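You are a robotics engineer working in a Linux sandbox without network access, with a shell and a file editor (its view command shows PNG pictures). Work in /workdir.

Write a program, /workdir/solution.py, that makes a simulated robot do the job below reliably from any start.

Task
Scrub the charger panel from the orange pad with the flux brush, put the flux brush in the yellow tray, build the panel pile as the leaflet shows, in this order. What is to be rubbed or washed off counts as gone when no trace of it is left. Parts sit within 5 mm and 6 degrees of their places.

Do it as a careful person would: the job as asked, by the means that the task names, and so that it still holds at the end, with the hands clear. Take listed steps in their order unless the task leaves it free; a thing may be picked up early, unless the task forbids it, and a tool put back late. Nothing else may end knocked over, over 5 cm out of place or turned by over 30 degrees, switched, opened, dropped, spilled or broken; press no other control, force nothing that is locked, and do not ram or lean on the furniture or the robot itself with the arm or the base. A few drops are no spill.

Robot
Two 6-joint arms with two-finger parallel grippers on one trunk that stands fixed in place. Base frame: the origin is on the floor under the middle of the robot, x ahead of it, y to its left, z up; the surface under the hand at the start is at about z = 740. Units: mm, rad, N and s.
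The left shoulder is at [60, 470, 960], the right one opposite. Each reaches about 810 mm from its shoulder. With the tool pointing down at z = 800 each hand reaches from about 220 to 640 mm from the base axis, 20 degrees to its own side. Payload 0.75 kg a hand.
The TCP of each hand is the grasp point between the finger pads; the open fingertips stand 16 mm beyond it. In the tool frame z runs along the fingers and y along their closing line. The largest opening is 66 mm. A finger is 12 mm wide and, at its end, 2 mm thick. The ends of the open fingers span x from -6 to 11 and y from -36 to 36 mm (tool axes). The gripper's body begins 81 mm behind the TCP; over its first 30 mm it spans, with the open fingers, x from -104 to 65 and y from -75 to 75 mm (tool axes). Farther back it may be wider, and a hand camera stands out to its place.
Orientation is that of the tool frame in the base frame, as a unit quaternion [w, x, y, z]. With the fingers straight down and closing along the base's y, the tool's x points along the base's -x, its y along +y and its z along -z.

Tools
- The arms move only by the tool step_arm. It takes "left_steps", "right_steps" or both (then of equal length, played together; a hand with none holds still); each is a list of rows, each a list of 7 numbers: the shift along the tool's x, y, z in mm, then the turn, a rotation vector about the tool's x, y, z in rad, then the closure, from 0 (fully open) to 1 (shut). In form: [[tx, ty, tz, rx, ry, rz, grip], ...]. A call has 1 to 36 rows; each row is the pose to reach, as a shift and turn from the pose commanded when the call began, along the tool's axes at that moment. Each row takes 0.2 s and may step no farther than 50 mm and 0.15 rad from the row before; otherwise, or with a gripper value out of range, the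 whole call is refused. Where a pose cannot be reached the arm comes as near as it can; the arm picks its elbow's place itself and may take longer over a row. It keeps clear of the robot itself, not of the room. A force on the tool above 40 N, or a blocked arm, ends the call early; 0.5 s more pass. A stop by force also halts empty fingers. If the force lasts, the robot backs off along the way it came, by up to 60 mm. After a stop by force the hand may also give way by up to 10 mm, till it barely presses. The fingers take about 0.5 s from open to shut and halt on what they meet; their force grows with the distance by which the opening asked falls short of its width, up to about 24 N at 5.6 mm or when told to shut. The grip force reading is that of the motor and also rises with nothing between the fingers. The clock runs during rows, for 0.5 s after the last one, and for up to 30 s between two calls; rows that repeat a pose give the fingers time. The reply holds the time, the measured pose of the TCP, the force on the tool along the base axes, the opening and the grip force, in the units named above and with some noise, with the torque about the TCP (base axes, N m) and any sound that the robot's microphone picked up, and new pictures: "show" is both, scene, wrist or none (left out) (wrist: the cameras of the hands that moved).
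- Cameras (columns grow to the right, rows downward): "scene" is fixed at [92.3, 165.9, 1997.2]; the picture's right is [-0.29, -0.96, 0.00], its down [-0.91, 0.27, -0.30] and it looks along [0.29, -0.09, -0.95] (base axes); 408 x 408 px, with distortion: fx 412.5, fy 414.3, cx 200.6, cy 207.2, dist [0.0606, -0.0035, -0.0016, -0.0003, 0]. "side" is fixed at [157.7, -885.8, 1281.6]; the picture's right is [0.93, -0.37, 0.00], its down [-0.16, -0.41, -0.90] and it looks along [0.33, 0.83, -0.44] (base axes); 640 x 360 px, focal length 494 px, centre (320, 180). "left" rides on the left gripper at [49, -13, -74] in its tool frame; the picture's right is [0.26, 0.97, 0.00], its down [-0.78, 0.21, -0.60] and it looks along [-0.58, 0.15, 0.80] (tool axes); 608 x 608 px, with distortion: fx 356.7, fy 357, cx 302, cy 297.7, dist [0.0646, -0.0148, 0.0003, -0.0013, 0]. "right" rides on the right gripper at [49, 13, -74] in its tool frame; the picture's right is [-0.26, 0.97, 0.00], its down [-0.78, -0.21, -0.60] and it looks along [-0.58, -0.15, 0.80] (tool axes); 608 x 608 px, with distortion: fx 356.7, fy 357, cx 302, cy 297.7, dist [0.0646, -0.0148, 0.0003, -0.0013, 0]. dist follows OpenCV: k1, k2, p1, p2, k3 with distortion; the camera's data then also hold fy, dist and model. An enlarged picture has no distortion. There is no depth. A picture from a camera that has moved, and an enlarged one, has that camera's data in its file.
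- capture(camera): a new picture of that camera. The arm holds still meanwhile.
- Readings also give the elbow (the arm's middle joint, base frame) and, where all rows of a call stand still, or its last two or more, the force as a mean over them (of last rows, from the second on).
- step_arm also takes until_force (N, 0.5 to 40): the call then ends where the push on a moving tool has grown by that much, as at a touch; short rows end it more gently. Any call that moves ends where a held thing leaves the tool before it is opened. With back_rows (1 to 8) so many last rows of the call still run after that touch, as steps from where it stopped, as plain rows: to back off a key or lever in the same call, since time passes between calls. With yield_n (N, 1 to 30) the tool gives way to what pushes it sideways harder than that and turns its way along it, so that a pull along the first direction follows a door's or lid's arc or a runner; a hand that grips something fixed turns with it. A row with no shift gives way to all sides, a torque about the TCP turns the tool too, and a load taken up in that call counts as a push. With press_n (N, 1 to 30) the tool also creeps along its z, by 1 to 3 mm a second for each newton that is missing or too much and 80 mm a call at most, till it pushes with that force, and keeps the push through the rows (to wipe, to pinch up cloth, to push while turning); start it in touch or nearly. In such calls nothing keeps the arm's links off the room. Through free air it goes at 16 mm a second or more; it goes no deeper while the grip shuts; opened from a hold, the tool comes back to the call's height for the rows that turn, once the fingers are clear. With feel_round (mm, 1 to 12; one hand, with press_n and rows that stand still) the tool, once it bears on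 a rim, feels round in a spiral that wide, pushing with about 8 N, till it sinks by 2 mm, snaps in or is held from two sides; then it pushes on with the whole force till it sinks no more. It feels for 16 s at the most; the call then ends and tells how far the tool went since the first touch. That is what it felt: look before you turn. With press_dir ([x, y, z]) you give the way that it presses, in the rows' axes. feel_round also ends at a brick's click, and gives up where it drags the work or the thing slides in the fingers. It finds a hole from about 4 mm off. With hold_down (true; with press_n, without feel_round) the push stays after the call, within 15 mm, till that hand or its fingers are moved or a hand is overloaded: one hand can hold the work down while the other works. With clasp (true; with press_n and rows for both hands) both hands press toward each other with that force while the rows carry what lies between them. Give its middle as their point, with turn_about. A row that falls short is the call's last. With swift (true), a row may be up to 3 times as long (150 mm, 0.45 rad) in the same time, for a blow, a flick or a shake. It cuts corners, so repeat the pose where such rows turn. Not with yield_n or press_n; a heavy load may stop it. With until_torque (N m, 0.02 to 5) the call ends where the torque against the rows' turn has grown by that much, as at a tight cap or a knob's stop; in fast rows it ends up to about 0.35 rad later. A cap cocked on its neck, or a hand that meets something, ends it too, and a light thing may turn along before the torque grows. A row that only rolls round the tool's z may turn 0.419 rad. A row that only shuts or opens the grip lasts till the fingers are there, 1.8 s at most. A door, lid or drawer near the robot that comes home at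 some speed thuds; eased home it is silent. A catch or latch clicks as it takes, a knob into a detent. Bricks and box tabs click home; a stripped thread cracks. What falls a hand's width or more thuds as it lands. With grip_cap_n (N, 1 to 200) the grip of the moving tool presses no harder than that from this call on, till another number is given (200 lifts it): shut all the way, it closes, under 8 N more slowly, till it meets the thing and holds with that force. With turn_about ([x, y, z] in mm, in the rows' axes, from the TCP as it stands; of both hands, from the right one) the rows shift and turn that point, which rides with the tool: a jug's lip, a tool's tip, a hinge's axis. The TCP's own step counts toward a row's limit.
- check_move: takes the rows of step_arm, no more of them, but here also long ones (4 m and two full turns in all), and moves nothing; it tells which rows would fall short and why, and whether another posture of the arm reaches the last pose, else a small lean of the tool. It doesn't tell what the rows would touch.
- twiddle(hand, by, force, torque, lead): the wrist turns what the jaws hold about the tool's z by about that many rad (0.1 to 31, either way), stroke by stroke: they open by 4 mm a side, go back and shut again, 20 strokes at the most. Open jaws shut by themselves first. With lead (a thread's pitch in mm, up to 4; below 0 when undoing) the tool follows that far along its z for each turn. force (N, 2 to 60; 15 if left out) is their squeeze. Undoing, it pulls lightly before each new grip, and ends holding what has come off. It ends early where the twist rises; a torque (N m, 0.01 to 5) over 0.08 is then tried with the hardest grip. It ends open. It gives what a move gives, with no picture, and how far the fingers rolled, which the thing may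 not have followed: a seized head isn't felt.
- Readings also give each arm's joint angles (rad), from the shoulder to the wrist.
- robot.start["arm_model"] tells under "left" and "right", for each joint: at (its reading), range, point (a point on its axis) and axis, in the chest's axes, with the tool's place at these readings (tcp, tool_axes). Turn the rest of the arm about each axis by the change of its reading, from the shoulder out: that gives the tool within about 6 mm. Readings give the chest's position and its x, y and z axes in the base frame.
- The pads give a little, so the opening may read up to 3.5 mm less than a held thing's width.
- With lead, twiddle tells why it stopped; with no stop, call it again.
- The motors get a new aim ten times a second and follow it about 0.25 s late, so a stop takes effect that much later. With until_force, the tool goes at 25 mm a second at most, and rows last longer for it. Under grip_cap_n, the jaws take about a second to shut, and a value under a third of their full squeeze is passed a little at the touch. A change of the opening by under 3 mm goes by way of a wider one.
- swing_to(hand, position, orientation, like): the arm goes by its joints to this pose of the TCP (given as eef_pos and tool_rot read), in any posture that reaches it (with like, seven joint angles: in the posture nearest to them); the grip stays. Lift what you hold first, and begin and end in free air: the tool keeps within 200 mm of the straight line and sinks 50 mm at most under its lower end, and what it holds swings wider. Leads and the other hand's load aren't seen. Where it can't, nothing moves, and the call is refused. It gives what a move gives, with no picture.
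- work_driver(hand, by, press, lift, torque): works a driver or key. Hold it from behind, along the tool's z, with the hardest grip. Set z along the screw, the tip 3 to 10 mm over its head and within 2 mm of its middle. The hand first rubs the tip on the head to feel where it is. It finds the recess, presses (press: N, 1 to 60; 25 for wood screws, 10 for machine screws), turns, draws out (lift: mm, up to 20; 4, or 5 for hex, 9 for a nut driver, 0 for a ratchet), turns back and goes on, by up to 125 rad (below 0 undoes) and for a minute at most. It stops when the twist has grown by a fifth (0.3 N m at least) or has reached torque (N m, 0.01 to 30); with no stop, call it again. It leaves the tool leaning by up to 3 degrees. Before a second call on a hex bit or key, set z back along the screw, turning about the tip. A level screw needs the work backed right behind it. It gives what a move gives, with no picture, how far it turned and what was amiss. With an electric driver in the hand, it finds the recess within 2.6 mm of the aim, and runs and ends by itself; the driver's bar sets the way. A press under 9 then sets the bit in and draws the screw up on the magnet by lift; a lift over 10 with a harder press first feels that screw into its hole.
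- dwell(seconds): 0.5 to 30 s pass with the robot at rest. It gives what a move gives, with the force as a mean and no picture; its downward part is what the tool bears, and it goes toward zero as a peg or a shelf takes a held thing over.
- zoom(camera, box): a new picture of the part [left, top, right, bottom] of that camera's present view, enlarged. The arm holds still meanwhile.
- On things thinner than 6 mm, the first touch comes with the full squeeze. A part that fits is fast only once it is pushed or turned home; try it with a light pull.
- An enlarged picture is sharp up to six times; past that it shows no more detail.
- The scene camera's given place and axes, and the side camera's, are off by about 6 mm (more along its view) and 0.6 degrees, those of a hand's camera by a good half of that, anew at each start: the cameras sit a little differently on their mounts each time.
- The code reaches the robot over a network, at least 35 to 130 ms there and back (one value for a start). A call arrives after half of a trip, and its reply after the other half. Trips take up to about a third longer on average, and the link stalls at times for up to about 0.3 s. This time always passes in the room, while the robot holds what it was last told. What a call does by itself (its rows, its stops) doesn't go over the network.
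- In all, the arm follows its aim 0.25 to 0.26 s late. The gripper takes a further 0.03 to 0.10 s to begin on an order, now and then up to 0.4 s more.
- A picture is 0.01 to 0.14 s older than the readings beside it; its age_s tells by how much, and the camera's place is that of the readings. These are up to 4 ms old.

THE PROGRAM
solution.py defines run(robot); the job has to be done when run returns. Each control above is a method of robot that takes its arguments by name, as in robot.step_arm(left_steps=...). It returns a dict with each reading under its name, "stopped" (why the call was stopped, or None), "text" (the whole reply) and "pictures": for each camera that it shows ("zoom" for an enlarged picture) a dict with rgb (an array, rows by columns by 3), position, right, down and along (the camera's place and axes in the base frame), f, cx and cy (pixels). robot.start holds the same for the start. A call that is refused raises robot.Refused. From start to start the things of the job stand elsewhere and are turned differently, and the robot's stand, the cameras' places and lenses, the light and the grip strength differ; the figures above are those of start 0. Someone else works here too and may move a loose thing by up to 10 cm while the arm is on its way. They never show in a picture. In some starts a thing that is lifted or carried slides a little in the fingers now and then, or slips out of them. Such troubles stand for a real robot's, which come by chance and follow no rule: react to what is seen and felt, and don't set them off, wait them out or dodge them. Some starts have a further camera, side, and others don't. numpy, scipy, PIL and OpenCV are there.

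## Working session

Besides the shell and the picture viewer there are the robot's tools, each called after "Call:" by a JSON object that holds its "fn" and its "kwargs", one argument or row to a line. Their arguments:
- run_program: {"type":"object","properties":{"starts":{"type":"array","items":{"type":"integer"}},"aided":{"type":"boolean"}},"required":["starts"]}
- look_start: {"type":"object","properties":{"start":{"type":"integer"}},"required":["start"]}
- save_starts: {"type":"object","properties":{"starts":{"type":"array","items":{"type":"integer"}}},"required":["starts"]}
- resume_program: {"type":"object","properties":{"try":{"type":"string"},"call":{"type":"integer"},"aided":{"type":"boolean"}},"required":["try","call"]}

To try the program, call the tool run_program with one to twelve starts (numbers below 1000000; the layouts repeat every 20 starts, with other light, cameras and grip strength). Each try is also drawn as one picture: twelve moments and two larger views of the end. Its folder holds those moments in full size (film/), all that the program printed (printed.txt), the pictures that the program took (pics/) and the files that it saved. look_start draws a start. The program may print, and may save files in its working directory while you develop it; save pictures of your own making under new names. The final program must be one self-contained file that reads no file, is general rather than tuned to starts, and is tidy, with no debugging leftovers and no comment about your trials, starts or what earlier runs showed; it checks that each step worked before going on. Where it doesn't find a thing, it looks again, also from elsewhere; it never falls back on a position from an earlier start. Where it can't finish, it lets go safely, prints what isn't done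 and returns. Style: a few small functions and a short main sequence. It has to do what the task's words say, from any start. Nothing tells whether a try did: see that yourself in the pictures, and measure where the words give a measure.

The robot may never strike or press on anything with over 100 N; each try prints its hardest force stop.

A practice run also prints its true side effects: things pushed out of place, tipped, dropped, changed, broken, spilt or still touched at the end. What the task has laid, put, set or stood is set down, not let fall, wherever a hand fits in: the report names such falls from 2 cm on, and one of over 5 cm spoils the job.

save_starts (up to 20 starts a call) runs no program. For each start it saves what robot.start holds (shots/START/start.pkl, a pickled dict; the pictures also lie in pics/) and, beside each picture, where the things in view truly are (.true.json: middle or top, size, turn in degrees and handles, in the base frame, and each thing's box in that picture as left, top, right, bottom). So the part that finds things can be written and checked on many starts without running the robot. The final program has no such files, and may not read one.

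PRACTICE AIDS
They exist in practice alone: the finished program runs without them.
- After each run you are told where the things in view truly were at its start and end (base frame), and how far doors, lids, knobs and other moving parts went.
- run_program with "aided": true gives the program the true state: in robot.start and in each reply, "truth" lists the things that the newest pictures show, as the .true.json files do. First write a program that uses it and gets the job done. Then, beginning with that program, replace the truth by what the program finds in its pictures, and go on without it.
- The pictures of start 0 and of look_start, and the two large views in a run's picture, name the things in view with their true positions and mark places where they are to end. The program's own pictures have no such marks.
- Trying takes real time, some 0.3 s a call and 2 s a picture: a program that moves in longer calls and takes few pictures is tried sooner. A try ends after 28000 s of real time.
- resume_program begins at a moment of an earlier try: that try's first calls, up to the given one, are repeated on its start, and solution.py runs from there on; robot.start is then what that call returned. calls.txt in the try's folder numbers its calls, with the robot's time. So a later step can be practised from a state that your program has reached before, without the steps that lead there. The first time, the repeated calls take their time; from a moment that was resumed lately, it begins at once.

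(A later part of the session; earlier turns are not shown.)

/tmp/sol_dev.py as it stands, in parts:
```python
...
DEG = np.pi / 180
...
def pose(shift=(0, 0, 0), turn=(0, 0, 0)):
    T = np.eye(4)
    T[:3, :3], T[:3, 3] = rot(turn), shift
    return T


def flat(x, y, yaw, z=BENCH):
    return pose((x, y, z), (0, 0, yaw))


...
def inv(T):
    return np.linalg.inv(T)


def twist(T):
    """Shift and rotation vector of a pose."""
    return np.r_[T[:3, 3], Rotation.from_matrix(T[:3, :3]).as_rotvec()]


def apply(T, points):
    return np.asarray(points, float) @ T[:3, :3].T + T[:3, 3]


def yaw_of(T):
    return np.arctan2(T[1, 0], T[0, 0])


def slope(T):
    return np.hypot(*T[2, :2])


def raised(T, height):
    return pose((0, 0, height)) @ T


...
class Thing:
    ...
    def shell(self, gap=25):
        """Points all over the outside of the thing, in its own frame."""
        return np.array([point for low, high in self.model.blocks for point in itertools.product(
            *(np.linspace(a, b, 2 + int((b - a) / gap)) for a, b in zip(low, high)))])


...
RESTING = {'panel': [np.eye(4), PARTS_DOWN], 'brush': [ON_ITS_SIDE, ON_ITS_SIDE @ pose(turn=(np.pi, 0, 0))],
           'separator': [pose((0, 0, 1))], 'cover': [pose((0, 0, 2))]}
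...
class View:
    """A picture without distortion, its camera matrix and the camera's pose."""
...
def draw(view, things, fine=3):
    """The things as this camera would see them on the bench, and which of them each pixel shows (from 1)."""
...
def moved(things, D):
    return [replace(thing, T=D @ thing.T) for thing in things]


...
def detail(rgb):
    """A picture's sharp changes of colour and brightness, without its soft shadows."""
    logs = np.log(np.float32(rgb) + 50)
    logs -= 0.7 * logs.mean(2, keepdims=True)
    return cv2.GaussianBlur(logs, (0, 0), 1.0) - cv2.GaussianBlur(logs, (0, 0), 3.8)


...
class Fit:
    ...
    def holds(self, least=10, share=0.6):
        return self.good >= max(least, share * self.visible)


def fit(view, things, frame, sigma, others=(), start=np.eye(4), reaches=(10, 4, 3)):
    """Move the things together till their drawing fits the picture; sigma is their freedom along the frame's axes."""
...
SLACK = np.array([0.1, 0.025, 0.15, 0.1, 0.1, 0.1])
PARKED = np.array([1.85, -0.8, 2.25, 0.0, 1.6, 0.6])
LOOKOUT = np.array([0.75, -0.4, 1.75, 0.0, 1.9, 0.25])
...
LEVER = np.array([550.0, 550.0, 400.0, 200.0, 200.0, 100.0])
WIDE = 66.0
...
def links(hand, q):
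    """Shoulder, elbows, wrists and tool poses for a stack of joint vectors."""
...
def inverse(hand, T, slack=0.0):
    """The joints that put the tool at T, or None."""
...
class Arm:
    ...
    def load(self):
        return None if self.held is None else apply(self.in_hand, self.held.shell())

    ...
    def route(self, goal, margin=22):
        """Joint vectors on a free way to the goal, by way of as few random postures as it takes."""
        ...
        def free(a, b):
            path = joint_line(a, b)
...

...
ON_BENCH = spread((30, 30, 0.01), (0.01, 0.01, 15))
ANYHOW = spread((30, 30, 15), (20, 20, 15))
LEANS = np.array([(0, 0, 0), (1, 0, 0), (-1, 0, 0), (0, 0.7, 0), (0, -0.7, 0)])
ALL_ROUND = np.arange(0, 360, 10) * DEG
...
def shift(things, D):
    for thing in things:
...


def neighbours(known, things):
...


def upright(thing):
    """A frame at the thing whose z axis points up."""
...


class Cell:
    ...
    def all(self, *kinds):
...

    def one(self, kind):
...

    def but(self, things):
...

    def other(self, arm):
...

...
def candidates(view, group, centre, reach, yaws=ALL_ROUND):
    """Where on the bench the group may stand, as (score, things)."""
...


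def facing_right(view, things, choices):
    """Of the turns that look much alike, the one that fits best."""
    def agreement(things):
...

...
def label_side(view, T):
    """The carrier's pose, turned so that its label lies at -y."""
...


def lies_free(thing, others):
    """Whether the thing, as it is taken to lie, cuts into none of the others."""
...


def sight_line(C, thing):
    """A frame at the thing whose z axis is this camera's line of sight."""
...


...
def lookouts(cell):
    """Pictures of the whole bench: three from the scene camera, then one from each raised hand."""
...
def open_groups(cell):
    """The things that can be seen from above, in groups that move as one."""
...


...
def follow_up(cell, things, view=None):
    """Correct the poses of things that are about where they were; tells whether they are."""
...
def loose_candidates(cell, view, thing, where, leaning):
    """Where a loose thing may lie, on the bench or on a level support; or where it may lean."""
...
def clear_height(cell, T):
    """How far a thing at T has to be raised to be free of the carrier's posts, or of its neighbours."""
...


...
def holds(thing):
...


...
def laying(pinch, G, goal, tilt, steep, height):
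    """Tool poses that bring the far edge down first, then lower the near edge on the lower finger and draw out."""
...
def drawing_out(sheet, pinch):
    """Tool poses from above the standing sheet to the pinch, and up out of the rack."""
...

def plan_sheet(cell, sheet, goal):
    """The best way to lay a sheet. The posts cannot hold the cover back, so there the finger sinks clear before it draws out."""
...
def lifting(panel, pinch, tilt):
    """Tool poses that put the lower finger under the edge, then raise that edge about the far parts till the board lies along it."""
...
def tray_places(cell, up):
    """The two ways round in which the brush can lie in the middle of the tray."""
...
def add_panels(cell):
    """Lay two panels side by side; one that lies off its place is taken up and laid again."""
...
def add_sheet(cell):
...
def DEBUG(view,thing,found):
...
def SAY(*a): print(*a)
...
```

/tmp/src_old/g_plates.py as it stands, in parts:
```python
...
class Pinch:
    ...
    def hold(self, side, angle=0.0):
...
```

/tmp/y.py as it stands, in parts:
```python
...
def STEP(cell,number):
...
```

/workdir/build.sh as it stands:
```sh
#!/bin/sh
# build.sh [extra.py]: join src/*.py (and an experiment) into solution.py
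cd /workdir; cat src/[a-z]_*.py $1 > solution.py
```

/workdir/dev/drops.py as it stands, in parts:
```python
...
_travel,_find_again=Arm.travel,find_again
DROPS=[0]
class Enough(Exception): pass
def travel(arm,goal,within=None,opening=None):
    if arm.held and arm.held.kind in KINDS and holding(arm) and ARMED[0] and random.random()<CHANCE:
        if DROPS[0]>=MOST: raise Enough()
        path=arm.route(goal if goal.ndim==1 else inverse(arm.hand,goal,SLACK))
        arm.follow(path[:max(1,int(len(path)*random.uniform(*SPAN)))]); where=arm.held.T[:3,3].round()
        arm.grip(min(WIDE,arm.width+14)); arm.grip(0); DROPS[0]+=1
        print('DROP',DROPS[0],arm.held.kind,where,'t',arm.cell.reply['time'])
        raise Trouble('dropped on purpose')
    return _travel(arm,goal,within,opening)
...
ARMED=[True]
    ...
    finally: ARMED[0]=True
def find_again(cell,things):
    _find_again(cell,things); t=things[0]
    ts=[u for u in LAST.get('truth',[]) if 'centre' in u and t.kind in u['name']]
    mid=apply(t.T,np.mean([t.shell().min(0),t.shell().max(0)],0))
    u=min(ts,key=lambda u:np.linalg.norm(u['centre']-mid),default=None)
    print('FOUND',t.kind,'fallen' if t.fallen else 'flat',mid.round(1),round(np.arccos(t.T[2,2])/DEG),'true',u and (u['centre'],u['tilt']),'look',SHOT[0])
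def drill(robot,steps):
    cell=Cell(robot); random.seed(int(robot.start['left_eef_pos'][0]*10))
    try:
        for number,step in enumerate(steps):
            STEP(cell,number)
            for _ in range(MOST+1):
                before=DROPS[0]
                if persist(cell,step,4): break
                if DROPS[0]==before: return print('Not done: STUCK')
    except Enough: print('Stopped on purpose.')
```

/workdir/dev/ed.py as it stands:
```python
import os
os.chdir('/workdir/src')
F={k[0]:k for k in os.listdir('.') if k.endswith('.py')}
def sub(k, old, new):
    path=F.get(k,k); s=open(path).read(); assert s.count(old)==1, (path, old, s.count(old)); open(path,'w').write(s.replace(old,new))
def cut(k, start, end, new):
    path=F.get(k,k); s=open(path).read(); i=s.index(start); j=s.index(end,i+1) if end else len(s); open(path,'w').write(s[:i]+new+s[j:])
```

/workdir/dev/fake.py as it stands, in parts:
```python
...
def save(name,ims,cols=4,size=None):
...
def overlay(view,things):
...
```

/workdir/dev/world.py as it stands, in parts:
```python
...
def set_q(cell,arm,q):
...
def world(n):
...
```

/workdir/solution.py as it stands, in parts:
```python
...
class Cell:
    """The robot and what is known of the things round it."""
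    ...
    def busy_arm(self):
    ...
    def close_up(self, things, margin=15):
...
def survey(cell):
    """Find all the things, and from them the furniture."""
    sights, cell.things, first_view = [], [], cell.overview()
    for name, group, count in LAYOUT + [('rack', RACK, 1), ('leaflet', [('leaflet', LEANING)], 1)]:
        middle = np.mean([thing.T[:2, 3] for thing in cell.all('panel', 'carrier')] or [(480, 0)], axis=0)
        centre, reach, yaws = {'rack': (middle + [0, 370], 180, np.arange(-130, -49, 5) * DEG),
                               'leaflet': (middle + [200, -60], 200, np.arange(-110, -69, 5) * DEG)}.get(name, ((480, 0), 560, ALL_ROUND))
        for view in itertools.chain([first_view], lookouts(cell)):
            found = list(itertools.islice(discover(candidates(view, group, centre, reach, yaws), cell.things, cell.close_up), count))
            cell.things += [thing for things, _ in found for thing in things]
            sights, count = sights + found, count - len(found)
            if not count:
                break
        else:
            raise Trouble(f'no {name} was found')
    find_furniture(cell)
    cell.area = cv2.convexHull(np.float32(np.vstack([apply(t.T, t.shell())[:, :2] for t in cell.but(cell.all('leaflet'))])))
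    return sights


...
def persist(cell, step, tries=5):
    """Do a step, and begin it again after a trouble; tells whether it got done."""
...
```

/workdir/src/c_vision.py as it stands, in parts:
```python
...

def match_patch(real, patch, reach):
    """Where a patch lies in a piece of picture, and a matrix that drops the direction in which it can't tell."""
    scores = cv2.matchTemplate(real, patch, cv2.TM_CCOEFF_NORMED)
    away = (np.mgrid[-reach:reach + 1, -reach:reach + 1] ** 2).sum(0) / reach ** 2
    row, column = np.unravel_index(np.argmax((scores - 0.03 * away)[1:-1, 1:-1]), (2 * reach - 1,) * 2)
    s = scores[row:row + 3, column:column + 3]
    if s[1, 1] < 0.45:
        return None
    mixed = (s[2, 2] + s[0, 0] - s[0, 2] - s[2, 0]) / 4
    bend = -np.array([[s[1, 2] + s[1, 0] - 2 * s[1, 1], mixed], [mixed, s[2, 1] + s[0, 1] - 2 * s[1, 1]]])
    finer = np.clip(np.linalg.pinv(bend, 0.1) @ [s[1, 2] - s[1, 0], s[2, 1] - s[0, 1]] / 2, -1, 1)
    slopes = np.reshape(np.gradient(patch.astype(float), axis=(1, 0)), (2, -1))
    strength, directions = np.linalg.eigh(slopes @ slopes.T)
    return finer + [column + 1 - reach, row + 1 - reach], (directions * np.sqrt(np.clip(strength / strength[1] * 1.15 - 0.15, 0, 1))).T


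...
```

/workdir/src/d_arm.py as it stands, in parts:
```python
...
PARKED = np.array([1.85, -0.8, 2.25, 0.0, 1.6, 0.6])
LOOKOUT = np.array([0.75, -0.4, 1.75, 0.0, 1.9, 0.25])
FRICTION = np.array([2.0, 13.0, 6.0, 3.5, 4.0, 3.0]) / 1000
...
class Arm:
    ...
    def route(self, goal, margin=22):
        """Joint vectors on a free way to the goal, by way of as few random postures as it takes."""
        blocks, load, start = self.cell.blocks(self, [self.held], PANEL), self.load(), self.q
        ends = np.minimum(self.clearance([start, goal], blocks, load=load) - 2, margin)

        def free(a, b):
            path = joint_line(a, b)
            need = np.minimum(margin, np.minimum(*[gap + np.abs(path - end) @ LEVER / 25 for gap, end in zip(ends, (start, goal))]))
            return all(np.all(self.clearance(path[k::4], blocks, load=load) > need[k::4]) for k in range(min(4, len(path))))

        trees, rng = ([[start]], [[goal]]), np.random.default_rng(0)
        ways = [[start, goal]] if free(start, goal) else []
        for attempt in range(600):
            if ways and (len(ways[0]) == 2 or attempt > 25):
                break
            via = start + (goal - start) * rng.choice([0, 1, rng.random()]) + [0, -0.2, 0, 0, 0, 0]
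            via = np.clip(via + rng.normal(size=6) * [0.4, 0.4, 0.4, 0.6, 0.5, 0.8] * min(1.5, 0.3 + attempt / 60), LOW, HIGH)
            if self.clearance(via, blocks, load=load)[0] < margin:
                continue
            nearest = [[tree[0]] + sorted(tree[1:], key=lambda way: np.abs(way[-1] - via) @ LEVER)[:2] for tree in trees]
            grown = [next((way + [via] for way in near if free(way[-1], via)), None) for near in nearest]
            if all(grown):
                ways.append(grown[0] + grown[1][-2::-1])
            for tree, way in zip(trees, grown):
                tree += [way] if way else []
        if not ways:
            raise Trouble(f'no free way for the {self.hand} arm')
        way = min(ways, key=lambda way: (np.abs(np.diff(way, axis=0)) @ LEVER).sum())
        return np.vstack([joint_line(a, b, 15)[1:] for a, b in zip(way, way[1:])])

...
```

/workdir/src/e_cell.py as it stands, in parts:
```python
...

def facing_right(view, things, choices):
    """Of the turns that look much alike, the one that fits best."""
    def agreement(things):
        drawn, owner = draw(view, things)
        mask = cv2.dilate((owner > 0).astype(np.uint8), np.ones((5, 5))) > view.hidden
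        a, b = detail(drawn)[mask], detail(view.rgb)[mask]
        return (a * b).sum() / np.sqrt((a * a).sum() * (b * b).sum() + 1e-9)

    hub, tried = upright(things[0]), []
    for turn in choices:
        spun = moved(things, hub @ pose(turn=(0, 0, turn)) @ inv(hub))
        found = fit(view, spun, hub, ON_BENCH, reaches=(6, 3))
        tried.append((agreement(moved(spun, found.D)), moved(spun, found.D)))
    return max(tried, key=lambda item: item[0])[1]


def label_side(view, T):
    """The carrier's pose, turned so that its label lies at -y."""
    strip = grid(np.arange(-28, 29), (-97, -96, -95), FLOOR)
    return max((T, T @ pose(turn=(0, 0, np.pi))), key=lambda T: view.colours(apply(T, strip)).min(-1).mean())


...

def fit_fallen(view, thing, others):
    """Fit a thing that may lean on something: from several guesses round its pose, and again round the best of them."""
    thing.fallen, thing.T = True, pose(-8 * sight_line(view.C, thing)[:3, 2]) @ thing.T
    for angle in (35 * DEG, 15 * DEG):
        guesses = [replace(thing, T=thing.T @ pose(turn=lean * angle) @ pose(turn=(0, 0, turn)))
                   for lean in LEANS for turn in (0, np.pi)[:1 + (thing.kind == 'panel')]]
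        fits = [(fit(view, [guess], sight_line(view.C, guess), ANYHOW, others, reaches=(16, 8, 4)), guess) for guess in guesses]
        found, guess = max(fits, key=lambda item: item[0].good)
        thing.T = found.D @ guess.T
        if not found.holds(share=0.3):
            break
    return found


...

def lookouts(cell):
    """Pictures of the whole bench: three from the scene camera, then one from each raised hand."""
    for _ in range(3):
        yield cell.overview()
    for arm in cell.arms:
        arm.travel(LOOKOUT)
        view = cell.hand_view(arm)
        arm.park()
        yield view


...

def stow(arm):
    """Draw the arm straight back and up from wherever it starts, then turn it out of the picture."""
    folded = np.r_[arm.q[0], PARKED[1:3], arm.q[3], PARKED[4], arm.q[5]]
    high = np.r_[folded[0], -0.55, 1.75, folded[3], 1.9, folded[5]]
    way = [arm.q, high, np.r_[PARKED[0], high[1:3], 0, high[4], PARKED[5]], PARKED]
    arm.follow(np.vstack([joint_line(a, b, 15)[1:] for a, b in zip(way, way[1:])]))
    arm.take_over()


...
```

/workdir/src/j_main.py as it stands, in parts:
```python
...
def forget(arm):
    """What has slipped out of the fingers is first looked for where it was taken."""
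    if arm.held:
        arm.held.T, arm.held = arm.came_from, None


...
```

View /tmp/a.png

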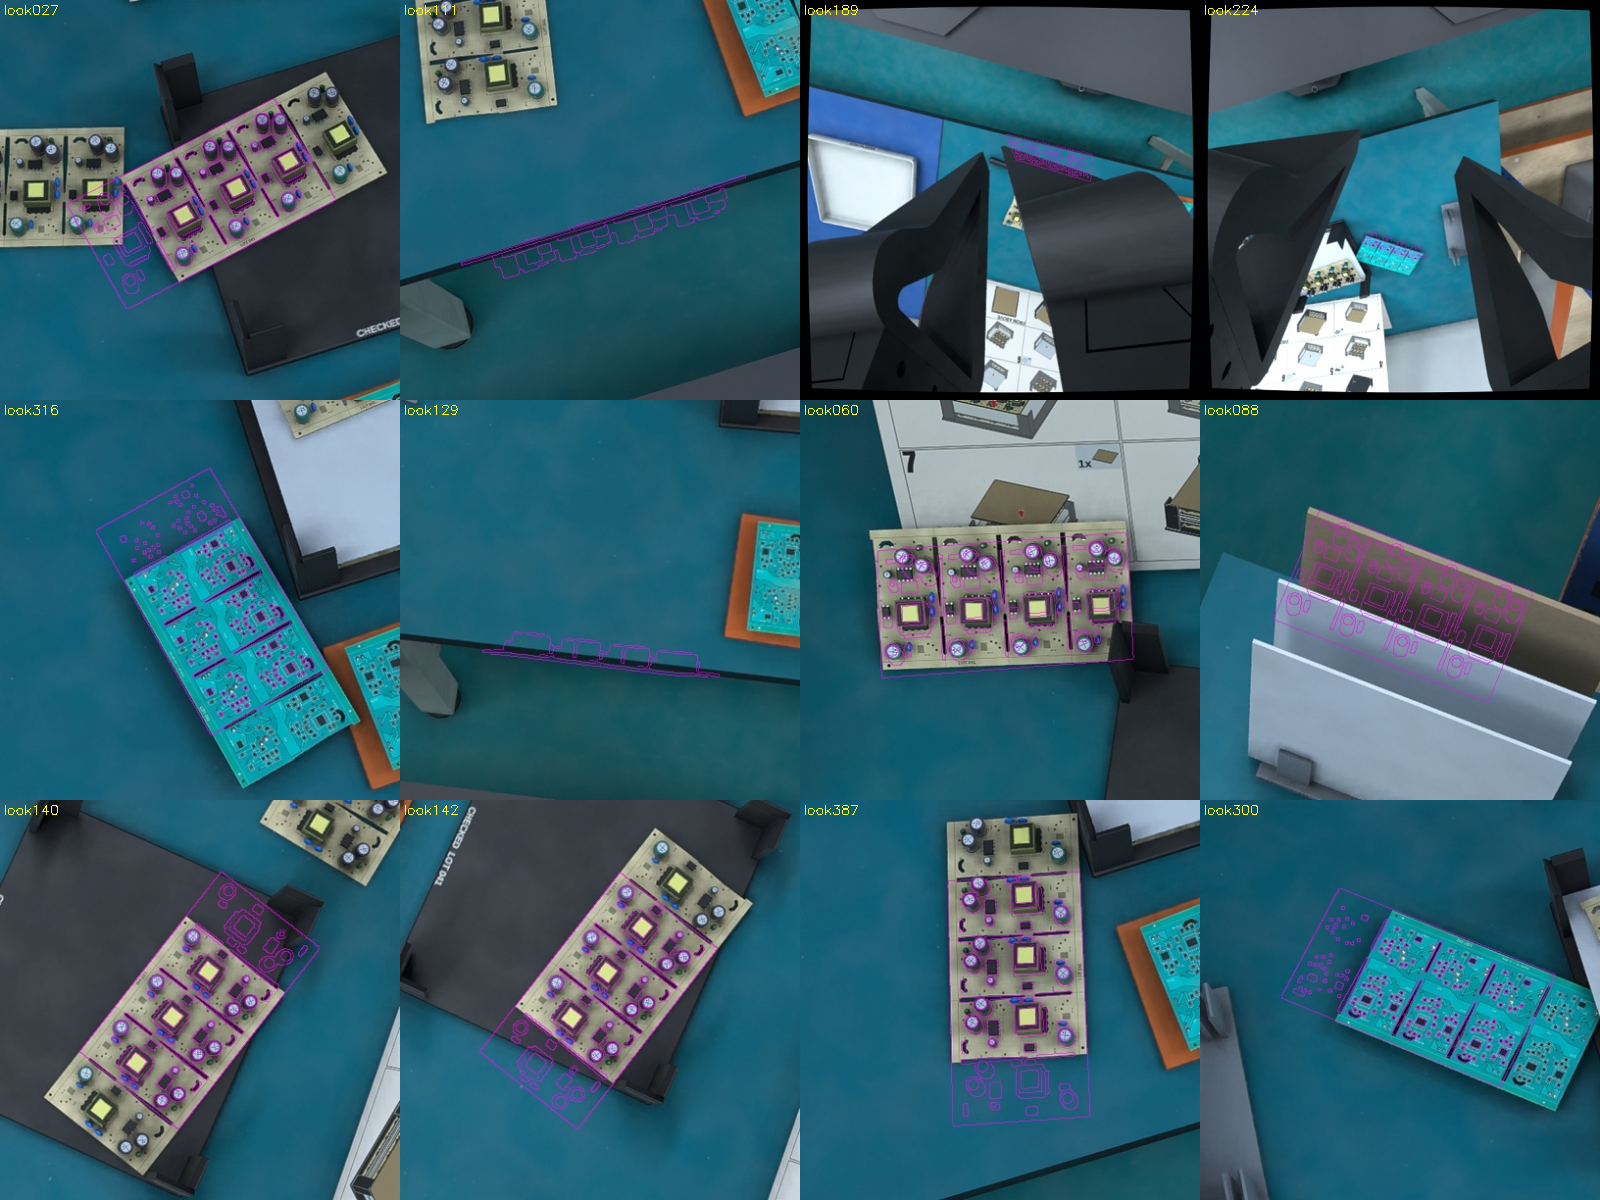

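```bash
cd /workdir; cat > dev/t28.py <<'EOF'
import sys,time; sys.path.insert(0,'/workdir/dev')
from fake import *
def agree(view,things):
    drawn, owner = draw(view, things)
    mask = cv2.dilate((owner > 0).astype(np.uint8), np.ones((5, 5))) > view.hidden
    a, b = detail(drawn)[mask], detail(view.rgb)[mask]
    r1=(a * b).sum() / np.sqrt((a * a).sum() * (b * b).sum() + 1e-9)
    mask=(owner>0)>view.hidden
    a,b=[np.float32(cv2.GaussianBlur(i,(0,0),2))[mask]+10 for i in (drawn,view.rgb)]
    a,b=a/a.sum(1,keepdims=True),b/b.sum(1,keepdims=True)
    return round(float(r1),2), round(float((np.abs(a-b).sum(1)<0.2).mean()),2), int(mask.sum())
for run,ns in (('044_start0',(27,111,189,224,316,387,300,64,93,145,3,4,5,6,7,8,9)),('044_start1',(129,27,29,53,69,81,97,99,9)),('044_start2',(27,36,60,9)),('044_start3',(27,43,88,112,140,142,9))):
  for n in ns:
    rgb,K,C,hidden,kind,T,others=pickle.load(open(f'runs/{run}/look{n:03d}.pkl','rb'))
    view=View(rgb,K,C,hidden); th=Thing(kind,T)
    print(run,n,kind,T[2,2].round(1),agree(view,[th]),[l.split()[3] for l in open(f'runs/{run}/printed.txt') if l.startswith(f'look {n} ')])
EOF
python dev/t28.py
```

```text
044_start0 27 panel 1.0 (0.53, 0.85, 29346) ['62/79']
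044_start0 111 panel -0.2 (0.36, 0.38, 7177) ['57/59']
044_start0 189 panel -0.7 (0.49, 0.95, 3410) ['13/16']
044_start0 224 panel -0.8 (0.48, 0.77, 1456) ['53/59']
044_start0 316 panel -1.0 (0.52, 1.0, 32436) ['41/59']
044_start0 387 panel 1.0 (0.65, 0.75, 34437) ['58/79']
044_start0 300 panel -1.0 (0.54, 1.0, 30732) ['45/59']
044_start0 64 panel -1.0 (0.66, 1.0, 29465) ['58/59']
044_start0 93 panel 1.0 (0.87, 1.0, 31611) ['79/79']
044_start0 145 panel 1.0 (0.85, 1.0, 34554) ['79/79']
044_start0 3 pad 1.0 (0.32, 0.2, 35033) ['86/87']
044_start0 4 panel 1.0 (0.84, 1.0, 30823) ['79/79']
044_start0 5 panel 1.0 (0.85, 1.0, 34295) ['79/79']
044_start0 6 panel 1.0 (0.84, 1.0, 32092) ['79/79']
044_start0 7 panel 1.0 (0.85, 1.0, 28226) ['79/79']
044_start0 8 panel 1.0 (0.86, 1.0, 28984) ['79/79']
044_start0 9 brush 1.0 (0.69, 1.0, 6784) ['44/44']
044_start1 129 panel 0.1 (0.41, 0.44, 4633) ['57/59']
044_start1 27 panel 1.0 (0.72, 1.0, 20680) ['79/79']
044_start1 29 panel 1.0 (0.59, 0.98, 19557) ['60/61']
044_start1 53 panel 1.0 (0.86, 1.0, 19440) ['79/79']
044_start1 69 panel 1.0 (0.77, 1.0, 20042) ['77/79']
044_start1 81 panel 1.0 (0.48, 0.98, 20152) ['60/60']
044_start1 97 panel 1.0 (0.69, 1.0, 22236) ['79/79']
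044_start1 99 panel 1.0 (0.56, 0.98, 20092) ['65/65']
044_start1 9 brush 1.0 (0.69, 1.0, 6115) ['44/44']
044_start2 27 panel 1.0 (0.77, 1.0, 31319) ['74/79']
044_start2 36 panel -1.0 (0.48, 0.71, 33814) ['49/49']
044_start2 60 panel 1.0 (0.3, 0.97, 33327) ['42/78']
044_start2 9 brush 1.0 (0.69, 1.0, 7202) ['44/44']
044_start3 27 panel 1.0 (0.78, 1.0, 29018) ['78/79']
044_start3 43 panel 1.0 (0.77, 1.0, 29128) ['78/78']
044_start3 88 panel 1.0 (0.18, 0.98, 28545) ['8/10']
044_start3 112 panel 1.0 (0.75, 1.0, 30148) ['79/79']
044_start3 140 panel 1.0 (0.58, 0.96, 29988) ['60/79']
044_start3 142 panel 1.0 (0.56, 0.83, 29540) ['58/79']
044_start3 9 brush 1.0 (0.55, 1.0, 7032) ['37/44']
```

```bash
cd /workdir/dev; cat > /tmp/e3.py <<'EOF'
import sys; sys.path.insert(0,'/workdir/dev')
from ed import *
sub('c',"""def match_patch(""",'''def agreement(view, things, others=()):
    """How well all the details of the things' drawing agree with the picture, 1 at best."""
    drawn, owner = draw(view, [*things, *others])
    mask = cv2.dilate(np.uint8((owner > 0) & (owner <= len(things))), np.ones((5, 5))) > view.hidden
    a, b = detail(drawn)[mask], detail(view.rgb)[mask]
    return (a * b).sum() / np.sqrt((a * a).sum() * (b * b).sum() + 1e-9)


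def match_patch(''')
cut('e',"def facing_right","def label_side",'''def facing_right(view, things, choices):
    """Of the turns that look much alike, the one that fits best."""
    hub = upright(things[0])
    spun = [moved(things, hub @ pose(turn=(0, 0, turn)) @ inv(hub)) for turn in choices]
    return max((moved(way, fit(view, way, hub, ON_BENCH, reaches=(6, 3)).D) for way in spun), key=lambda way: agreement(view, way))


''')
cut('e',"def fit_fallen","def lookouts",'''def confirm_fallen(view, thing, others):
    """Fit a thing that may lean on something, from guesses round its best pose so far; tells whether it is there."""
    def tried(change):
        guess = replace(thing, T=thing.T @ change)
        found = fit(view, [guess], sight_line(view.C, guess), ANYHOW, others, reaches=(16, 8, 4))
        guess.T = found.D @ guess.T
        facing = abs(guess.T[:3, 2] @ sight_line(view.C, guess)[:3, 2])
        return agreement(view, [guess], others) * (facing > 0.4), found, guess.T

    thing.fallen, thing.T = True, pose(-8 * sight_line(view.C, thing)[:3, 2]) @ thing.T
    turns, steps = ((0, np.pi), (0, 40, -40)) if thing.kind == 'panel' else ((0,), (0,))
    for changes in ([pose(turn=lean * 35 * DEG) @ pose(turn=(0, 0, turn)) for lean in LEANS for turn in turns],
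                    [pose((step, 0, 0), (0, 0, turn)) for step in steps for turn in turns], [pose(turn=lean * 15 * DEG) for lean in LEANS]):
        score, found, thing.T = max(map(tried, changes), key=lambda result: result[0])
        if score < 0.3:
            break
    DEBUG(view, thing, replace(found, D=np.eye(4)))
    SAY('fallen', round(score, 2), twist(thing.T)[:3], np.arccos(thing.T[2, 2].clip(-1, 1)) / DEG, apply(thing.T, thing.shell())[:, 2].min())
    return score > 0.45 and found.holds(20, 0.65)


def confirm(view, things, others):
    """Tell whether things that were found roughly stand there, and correct their poses."""
    first = things[0]
    shift(things, fit(view, things, upright(first), ON_BENCH, others, reaches=(16, 8, 4)).D)
    if first.kind == 'carrier':
        shift(things, label_side(view, facing_right(view, things, (0, np.pi / 2))[0].T) @ inv(first.T))
    for thing in things:
        if thing.kind == 'panel' and first.kind != 'carrier':
            thing.T = facing_right(view, [thing], (0, np.pi))[0].T
    found = fit(view, things, upright(first), ON_BENCH, others, reaches=(4, 3))
    shift(things, found.D)
    DEBUG(view, first, replace(found, D=np.eye(4)))
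    if first.kind in RESTING:
        return found.holds(20, 0.85 if first.kind == 'panel' else 0.6) and slope(first.T) < 0.1 and lies_free(first, others)
    return found.holds(6, 0.2 if first.kind == 'leaflet' else 0.5)


def discover(guesses, known, picture, patience=4):
    """Look closely at the best guesses that are none of the known things; yields those that hold, with their pictures."""
    def among(others, within):
        return any(other.kind == first.kind and np.linalg.norm((first.T - other.T)[:2, 3]) < within for other in others)

    tried = []
    for _, things in sorted(guesses, key=lambda guess: -guess[0]):
        first = things[0]
        if first.T[0, 3] < 180 or among(known + tried, 50):
            continue
        tried += [replace(first), first]
        view, others = picture(things), neighbours(known, things)
        there = confirm(view, things, others) or (first.kind in RESTING and confirm_fallen(picture(things, 45), first, others))
        if there and not among(known, 15):
            yield things, view
        elif not (patience := patience - 1):
            return


''')
sub('e',"""    for arm in cell.arms:
        arm.travel(LOOKOUT)
""","""    for arm in [arm for arm in cell.arms if not arm.held]:
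        arm.travel(LOOKOUT, opening=WIDE)
""")
sub('e',"then one from each raised hand","then one from each free hand")
sub('d',"LOOKOUT = np.array([0.75, -0.4, 1.75, 0.0, 1.9, 0.25])","LOOKOUT = np.array([0.75, -0.4, 1.75, 0.0, 1.65, 0.25])")
cut('e',"def find_again","def stow",'''def find_again(cell, things, known):
    """Search for things that were moved or have fallen: first as they were, then at large, then from the hands."""
    first, yaw = things[0], yaw_of(things[0].T)
    everywhere, near = ((480, 0), 560, ALL_ROUND), (first.T[:2, 3], 130, yaw + np.arange(-30, 31, 5) * DEG)
    group = [(thing.kind, inv(flat(*first.T[:2, 3], yaw)) @ thing.T) for thing in things]
    for attempt, view in enumerate(lookouts(cell)):
        guesses = (loose_candidates(cell, view, first, everywhere, attempt == 1) if first.kind in RESTING else
                   candidates(view, group, *(everywhere if attempt else near)))
        for found, _ in discover(guesses, known, cell.close_up if attempt < 2 else lambda *_: view):
            first.fallen = found[0].fallen
            return shift(things, found[0].T @ inv(first.T))
    print(f'The {first.kind} was not found again.')


def refresh(cell):
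    """Look at everything anew. What seems gone may only lie under a fallen thing."""
    lost = [things for things in open_groups(cell) if not follow_up(cell, things)]
    lost.sort(key=lambda things: (not things[0].fallen, things[0].kind in RESTING))
    for number, things in enumerate(lost):
        if not (number and follow_up(cell, things)):
            find_again(cell, things, cell.but(sum(lost[number:], cell.pile[:len(cell.pile) // 3 * 3])))


''')
sub('e',"three from the scene camera, then one from each free hand.\"\"\"\n    for _ in range(3):","two from the scene camera, then one from each free hand.\"\"\"\n    for _ in range(2):")
sub('j',"arm.held.T, arm.held = arm.came_from, None","arm.held.T, arm.held.fallen, arm.held = arm.came_from, True, None")
sub('d','''        """Joint vectors on a free way to the goal, by way of as few random postures as it takes."""''',
'''        """Joint vectors on a free way to the goal: straight, else up, across and down, else by way of random postures."""''')
sub('d','''        trees, rng = ([[start]], [[goal]]), np.random.default_rng(0)
        ways = [[start, goal]] if free(start, goal) else []
        for attempt in range(600):
            if ways and (len(ways[0]) == 2 or attempt > 25):
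                break
''','''        def plain_ways():
            yield [start, goal]
            poses = links(self.hand, [start, goal])[3]
            for top, inward in itertools.product(poses[:, 2, 3].max() + [5, 30, 60, 100], (0, 40)):
                yield [start, *(inverse(self.hand, pose((-inward, 0, top - T[2, 3])) @ T) for T in poses), goal]

        def effort(way):
            return (np.abs(np.diff(way, axis=0)) @ LEVER).sum() + (load is not None) * 3 * links(self.hand, way)[3][:, 2, 3].max()

        plain = (way for way in plain_ways() if all(q is not None for q in way) and all(map(free, way, way[1:])))
        trees, rng, ways = ([[start]], [[goal]]), np.random.default_rng(0), list(itertools.islice(plain, 1))
        for attempt in range(0 if ways else 600):
            if ways and attempt > 25:
                break
''')
sub('d',"way = min(ways, key=lambda way: (np.abs(np.diff(way, axis=0)) @ LEVER).sum())","way = min(ways, key=effort)")
sub('/workdir/dev/drops.py',"def find_again(cell,things):\n    _find_again(cell,things);","def find_again(cell,things,known):\n    _find_again(cell,things,known);")
EOF
python /tmp/e3.py; cat > t29.py <<'EOF'
from world import *
import time
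def dry(n):
    c=world(n); t0=time.time(); out=[]
    S.SAY=lambda *a: None
    def go(arm,T):
        q=inverse(arm.hand,T,SLACK); p=arm.route(q); set_q(c,arm,q); return links(arm.hand,p)[3]
    def fake_move(cell,thing,arm,hold,T):
        arm.opening=hold.opening
        go(arm,raised(thing.T@hold.G,clear_height(c,thing.T))); arm.held,arm.in_hand=thing,inv(hold.G); arm.opening=0
        P=go(arm,raised(T@hold.G,clear_height(c,T))); out.append(f"{P[:,2,3].max()-740:.0f}/{len(P)}")
        arm.held=None; thing.T=T; arm.route(PARKED); set_q(c,arm,PARKED)
    def fake_turn(cell,pn,arm,pinch,lift,T,tilt,steep):
        go(arm,raised(lifting(pn,pinch,lift)[-1],35)); arm.held,arm.in_hand=pn,inv(pinch.G); arm.opening=0
        P=go(arm,laying(pinch,pinch.G,T,tilt,steep,35)[0]); out.append(f"F{P[:,2,3].max()-740:.0f}/{len(P)}")
        arm.held=None; pn.T=T; set_q(c,arm,PARKED)
    def fake_sheet(cell,s,goal):
        arm,pinch,T,tilt,steep=plan_sheet(c,s,goal)
        go(arm,drawing_out(s,pinch)[2]); arm.held,arm.in_hand=s,inv(pinch.G); arm.opening=0
        P=go(arm,laying(pinch,pinch.G,T,tilt,steep,clear_height(c,T))[0]); out.append(f"S{P[:,2,3].max()-740:.0f}/{len(P)}")
        arm.held=None; s.T=goal; set_q(c,arm,PARKED)
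    S.move=fake_move; S.turn_over=fake_turn; S.move_sheet=fake_sheet; S.look_into_carrier=lambda c:None
    c.one('brush').T=tray_places(c,True)[0]
    try:
        for _ in range(3): add_panels(c); add_sheet(c)
    except Trouble as e: out.append(str(e).upper())
    print(n,' '.join(out),f'{time.time()-t0:.0f}s',flush=True)
for n in sys.argv[1:]: dry(int(n))
EOF
(python t29.py 1 2 3 4 5 6 & sleep 2; python t29.py 7 8 9 10 11 12; wait) 2>&1 | grep -v "bench end"
```

```text
7 140/111 146/72 S355/145 126/68 148/123 S311/108 136/108 F163/66 122/45 S320/108 11s
8 191/138 124/63 S321/105 134/99 146/77 S351/126 159/86 122/33 F205/82 122/55 S313/122 20s
9 133/104 124/80 S351/131 138/107 135/102 S281/118 216/172 F205/69 147/70 S260/140 16s
10 134/121 259/64 S500/163 148/130 126/92 S402/127 120/85 148/63 F205/73 177/81 S315/115 21s
1 141/114 146/61 S351/114 151/138 62/20 148/41 S351/122 159/79 123/28 F167/50 125/64 S323/117 125s
2 147/111 125/68 S467/172 123/53 129/97 S353/176 149/68 F195/77 148/93 S282/139 19s
11 134/101 161/100 177/145 S281/82 148/57 87/50 149/63 S281/92 159/80 120/34 F163/47 122/53 S254/94 77s
12 123/69 128/80 S351/153 122/58 133/99 S281/125 157/58 147/88 F399/218 124/55 S334/152 24s
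3 244/92 126/77 S311/107 62/14 149/46 117/62 122/41 S351/124 159/108 121/44 F163/48 125/64 S327/120 86s
4 136/94 124/67 S311/135 134/91 147/100 S281/141 140/96 F319/159 149/69 S282/134 25s
5 266/244 126/73 S316/115 124/62 133/106 S424/135 126/83 F205/72 148/106 S279/125 21s
6 147/94 218/107 S325/105 62/25 148/71 158/96 148/39 S321/113 158/87 122/91 F150/56 130/84 S256/131 98s
```

```bash
cd /workdir; cat > dev/t30.py <<'EOF'
import sys,time; sys.path.insert(0,'/workdir/dev')
from fake import *
S.DEBUG=lambda v,t,f: print('   ',f.good,f.visible,end=' ')
ims=[]
for run,ns in (('044_start0',(26,110,188,223,315,386,299)),('044_start1',(128,)),('044_start2',(60,)),('044_start3',(88,139,141))):
  for n in ns:
    rgb,K,C,hidden,kind,T,others=pickle.load(open(f'runs/{run}/look{n:03d}.pkl','rb'))
    view=View(rgb,K,C,hidden); th=Thing(kind,T); others=[Thing(*o) for o in others if o[0]!='panel']
    t=time.time(); print(run,n,end=''); ok=confirm_fallen(view,th,neighbours(others,[th])); print('      ->',ok,round(time.time()-t))
    ims.append(overlay(view,[th]))
save('/tmp/a.png',ims,cols=4,size=400)
EOF
python dev/t30.py
```

```text
044_start0 26    78 79 fallen 0.79 [606.21 100.83 746.31] 0.8209051834489958 745.0293430340719
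      -> True 7
044_start0 110    4 59 fallen 0.07 [309.41 232.4  759.  ] 111.20344150025522 688.3279078804842
      -> False 3
044_start0 188    8 12 fallen 0.5 [ 323.14 -279.16  790.09] 160.0517675321374 750.952746055277
      -> False 7
044_start0 223    50 59 fallen 0.47 [558.95 226.08 803.81] 168.77620630285017 768.884452263701
      -> True 10
044_start0 315    59 59 fallen 0.65 [445.87 188.38 755.99] 179.51948928542964 737.8234745235983
      -> True 6
044_start0 386    79 79 fallen 0.83 [446.74 200.67 745.08] 2.081395333104216 743.4269638009929
      -> True 7
044_start0 299    22 59 fallen 0.2 [605.97 247.98 831.39] 142.80021566972854 766.3488709846949
      -> False 3
044_start1 128    10 59 fallen 0.37 [319.38 255.69 755.68] 133.23722318041132 680.0679321054145
      -> False 6
044_start2 60    76 79 fallen 0.74 [629.91 263.87 758.31] 26.502934064459673 739.0998822380044
      -> True 7
044_start3 88    14 55 fallen 0.29 [431.9  420.36 733.61] 6.094019529724451 725.7406185618681
      -> False 3
044_start3 139    79 79 fallen 0.81 [623.6  -85.06 747.86] 0.33076642205392615 747.3647550180448
      -> True 7
044_start3 141    79 79 fallen 0.81 [623.6  -85.03 747.71] 0.21059747662008974 747.3848075624271
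      -> True 7
```

View /tmp/a.png

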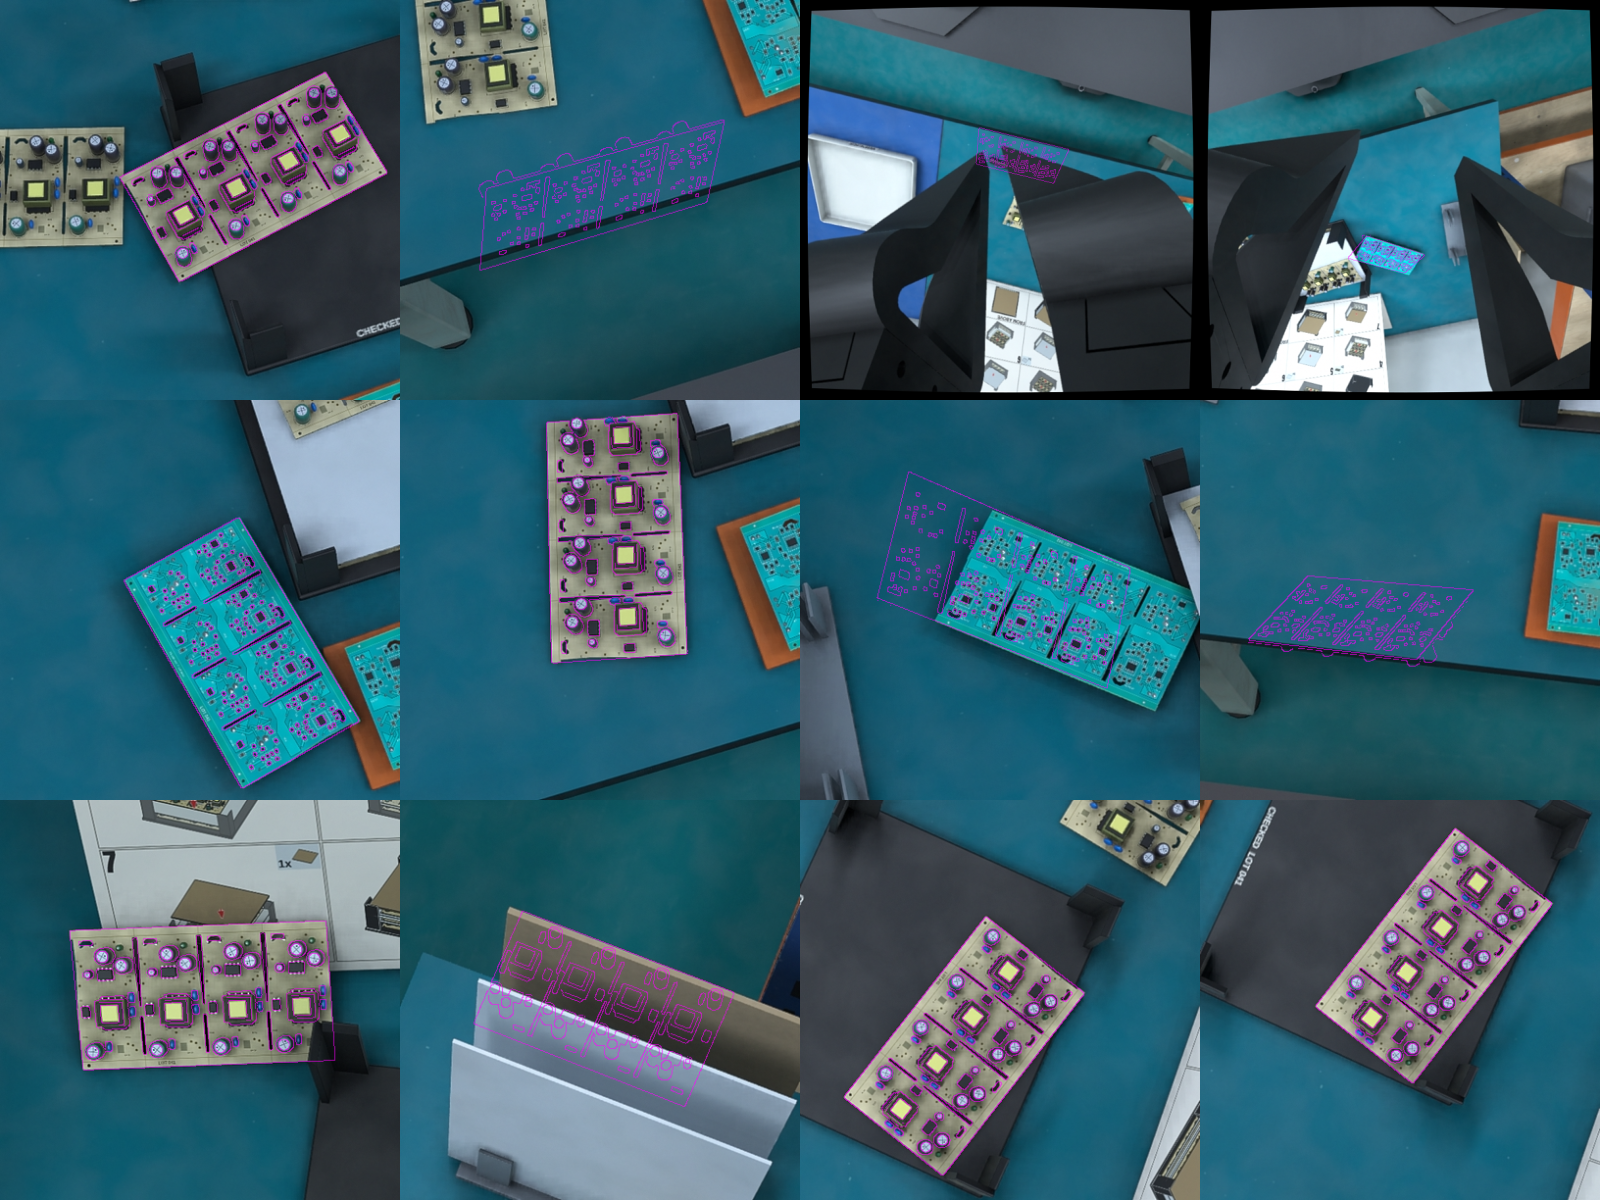

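```bash
cd /workdir/dev; cat > /tmp/e4.py <<'EOF'
import sys; sys.path.insert(0,'/workdir/dev')
from ed import *
sub('e',"def discover(guesses, known, picture, patience=4):","def discover(cell, guesses, known, patience=4):")
sub('e',"view, others = picture(things), neighbours","view, others = cell.close_up(things), neighbours")
sub('e',"confirm_fallen(picture(things, 45)","confirm_fallen(cell.close_up(things, 45)")
sub('e',"discover(candidates(view, group, centre, reach, yaws), cell.things, cell.close_up)","discover(cell, candidates(view, group, centre, reach, yaws), cell.things)")
sub('e',"discover(guesses, known, cell.close_up if attempt < 2 else lambda *_: view)","discover(cell, guesses, known)")
sub('/workdir/dev/drops.py',"        if DROPS[0]>=MOST: raise Enough()\n","        if DROPS[0]>=MOST[0]: raise Enough()\n")
cut('/workdir/dev/drops.py',"def drill",None,'''def drill(robot,parts):
    cell=Cell(robot); random.seed(int(robot.start['left_eef_pos'][0]*10)); number=0
    for steps,most in parts:
        MOST[0]=most
        try:
            for step in steps:
                STEP(cell,number); number+=1
                while True:
                    before=DROPS[0]
                    if persist(cell,step,3): break
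                    if DROPS[0]==before: return print('Not done: STUCK')
        except Enough:
            print('Stopped on purpose.'); ARMED[0]=False
            if cell.busy_arm() and cell.busy_arm().held.kind=='brush': persist(cell,put_brush_away)
            ARMED[0]=True
MOST=[0]
''')
EOF
python /tmp/e4.py; cd ..; cat > /tmp/x.py <<'EOF'
KINDS,CHANCE,SPAN=('panel','brush'),0.6,(0.15,0.9)
def run(robot): drill(robot,[([prepare,scrub],3),([add_panels,add_sheet]*3,8)])
EOF
cat dev/debug.py dev/drops.py /tmp/x.py > /tmp/y.py; ./build.sh /tmp/y.py; python -c "import ast;ast.parse(open('solution.py').read())"; cat > dev/drill.sh <<'EOF'
#!/bin/sh
for d in /workdir/runs/$1_start*; do echo "--- $d"; grep -E "^(DROP|FOUND|Trouble|Not done|The |next|Stopped|brush|Traceback|[A-Za-z]*Error)" $d/printed.txt | grep -v "dropped on purpose\|brush me" | sed 's/  */ /g' | cut -c1-110 | head -${2:-60}; done
EOF
chmod +x dev/drill.sh
```

```text
(no output)
```

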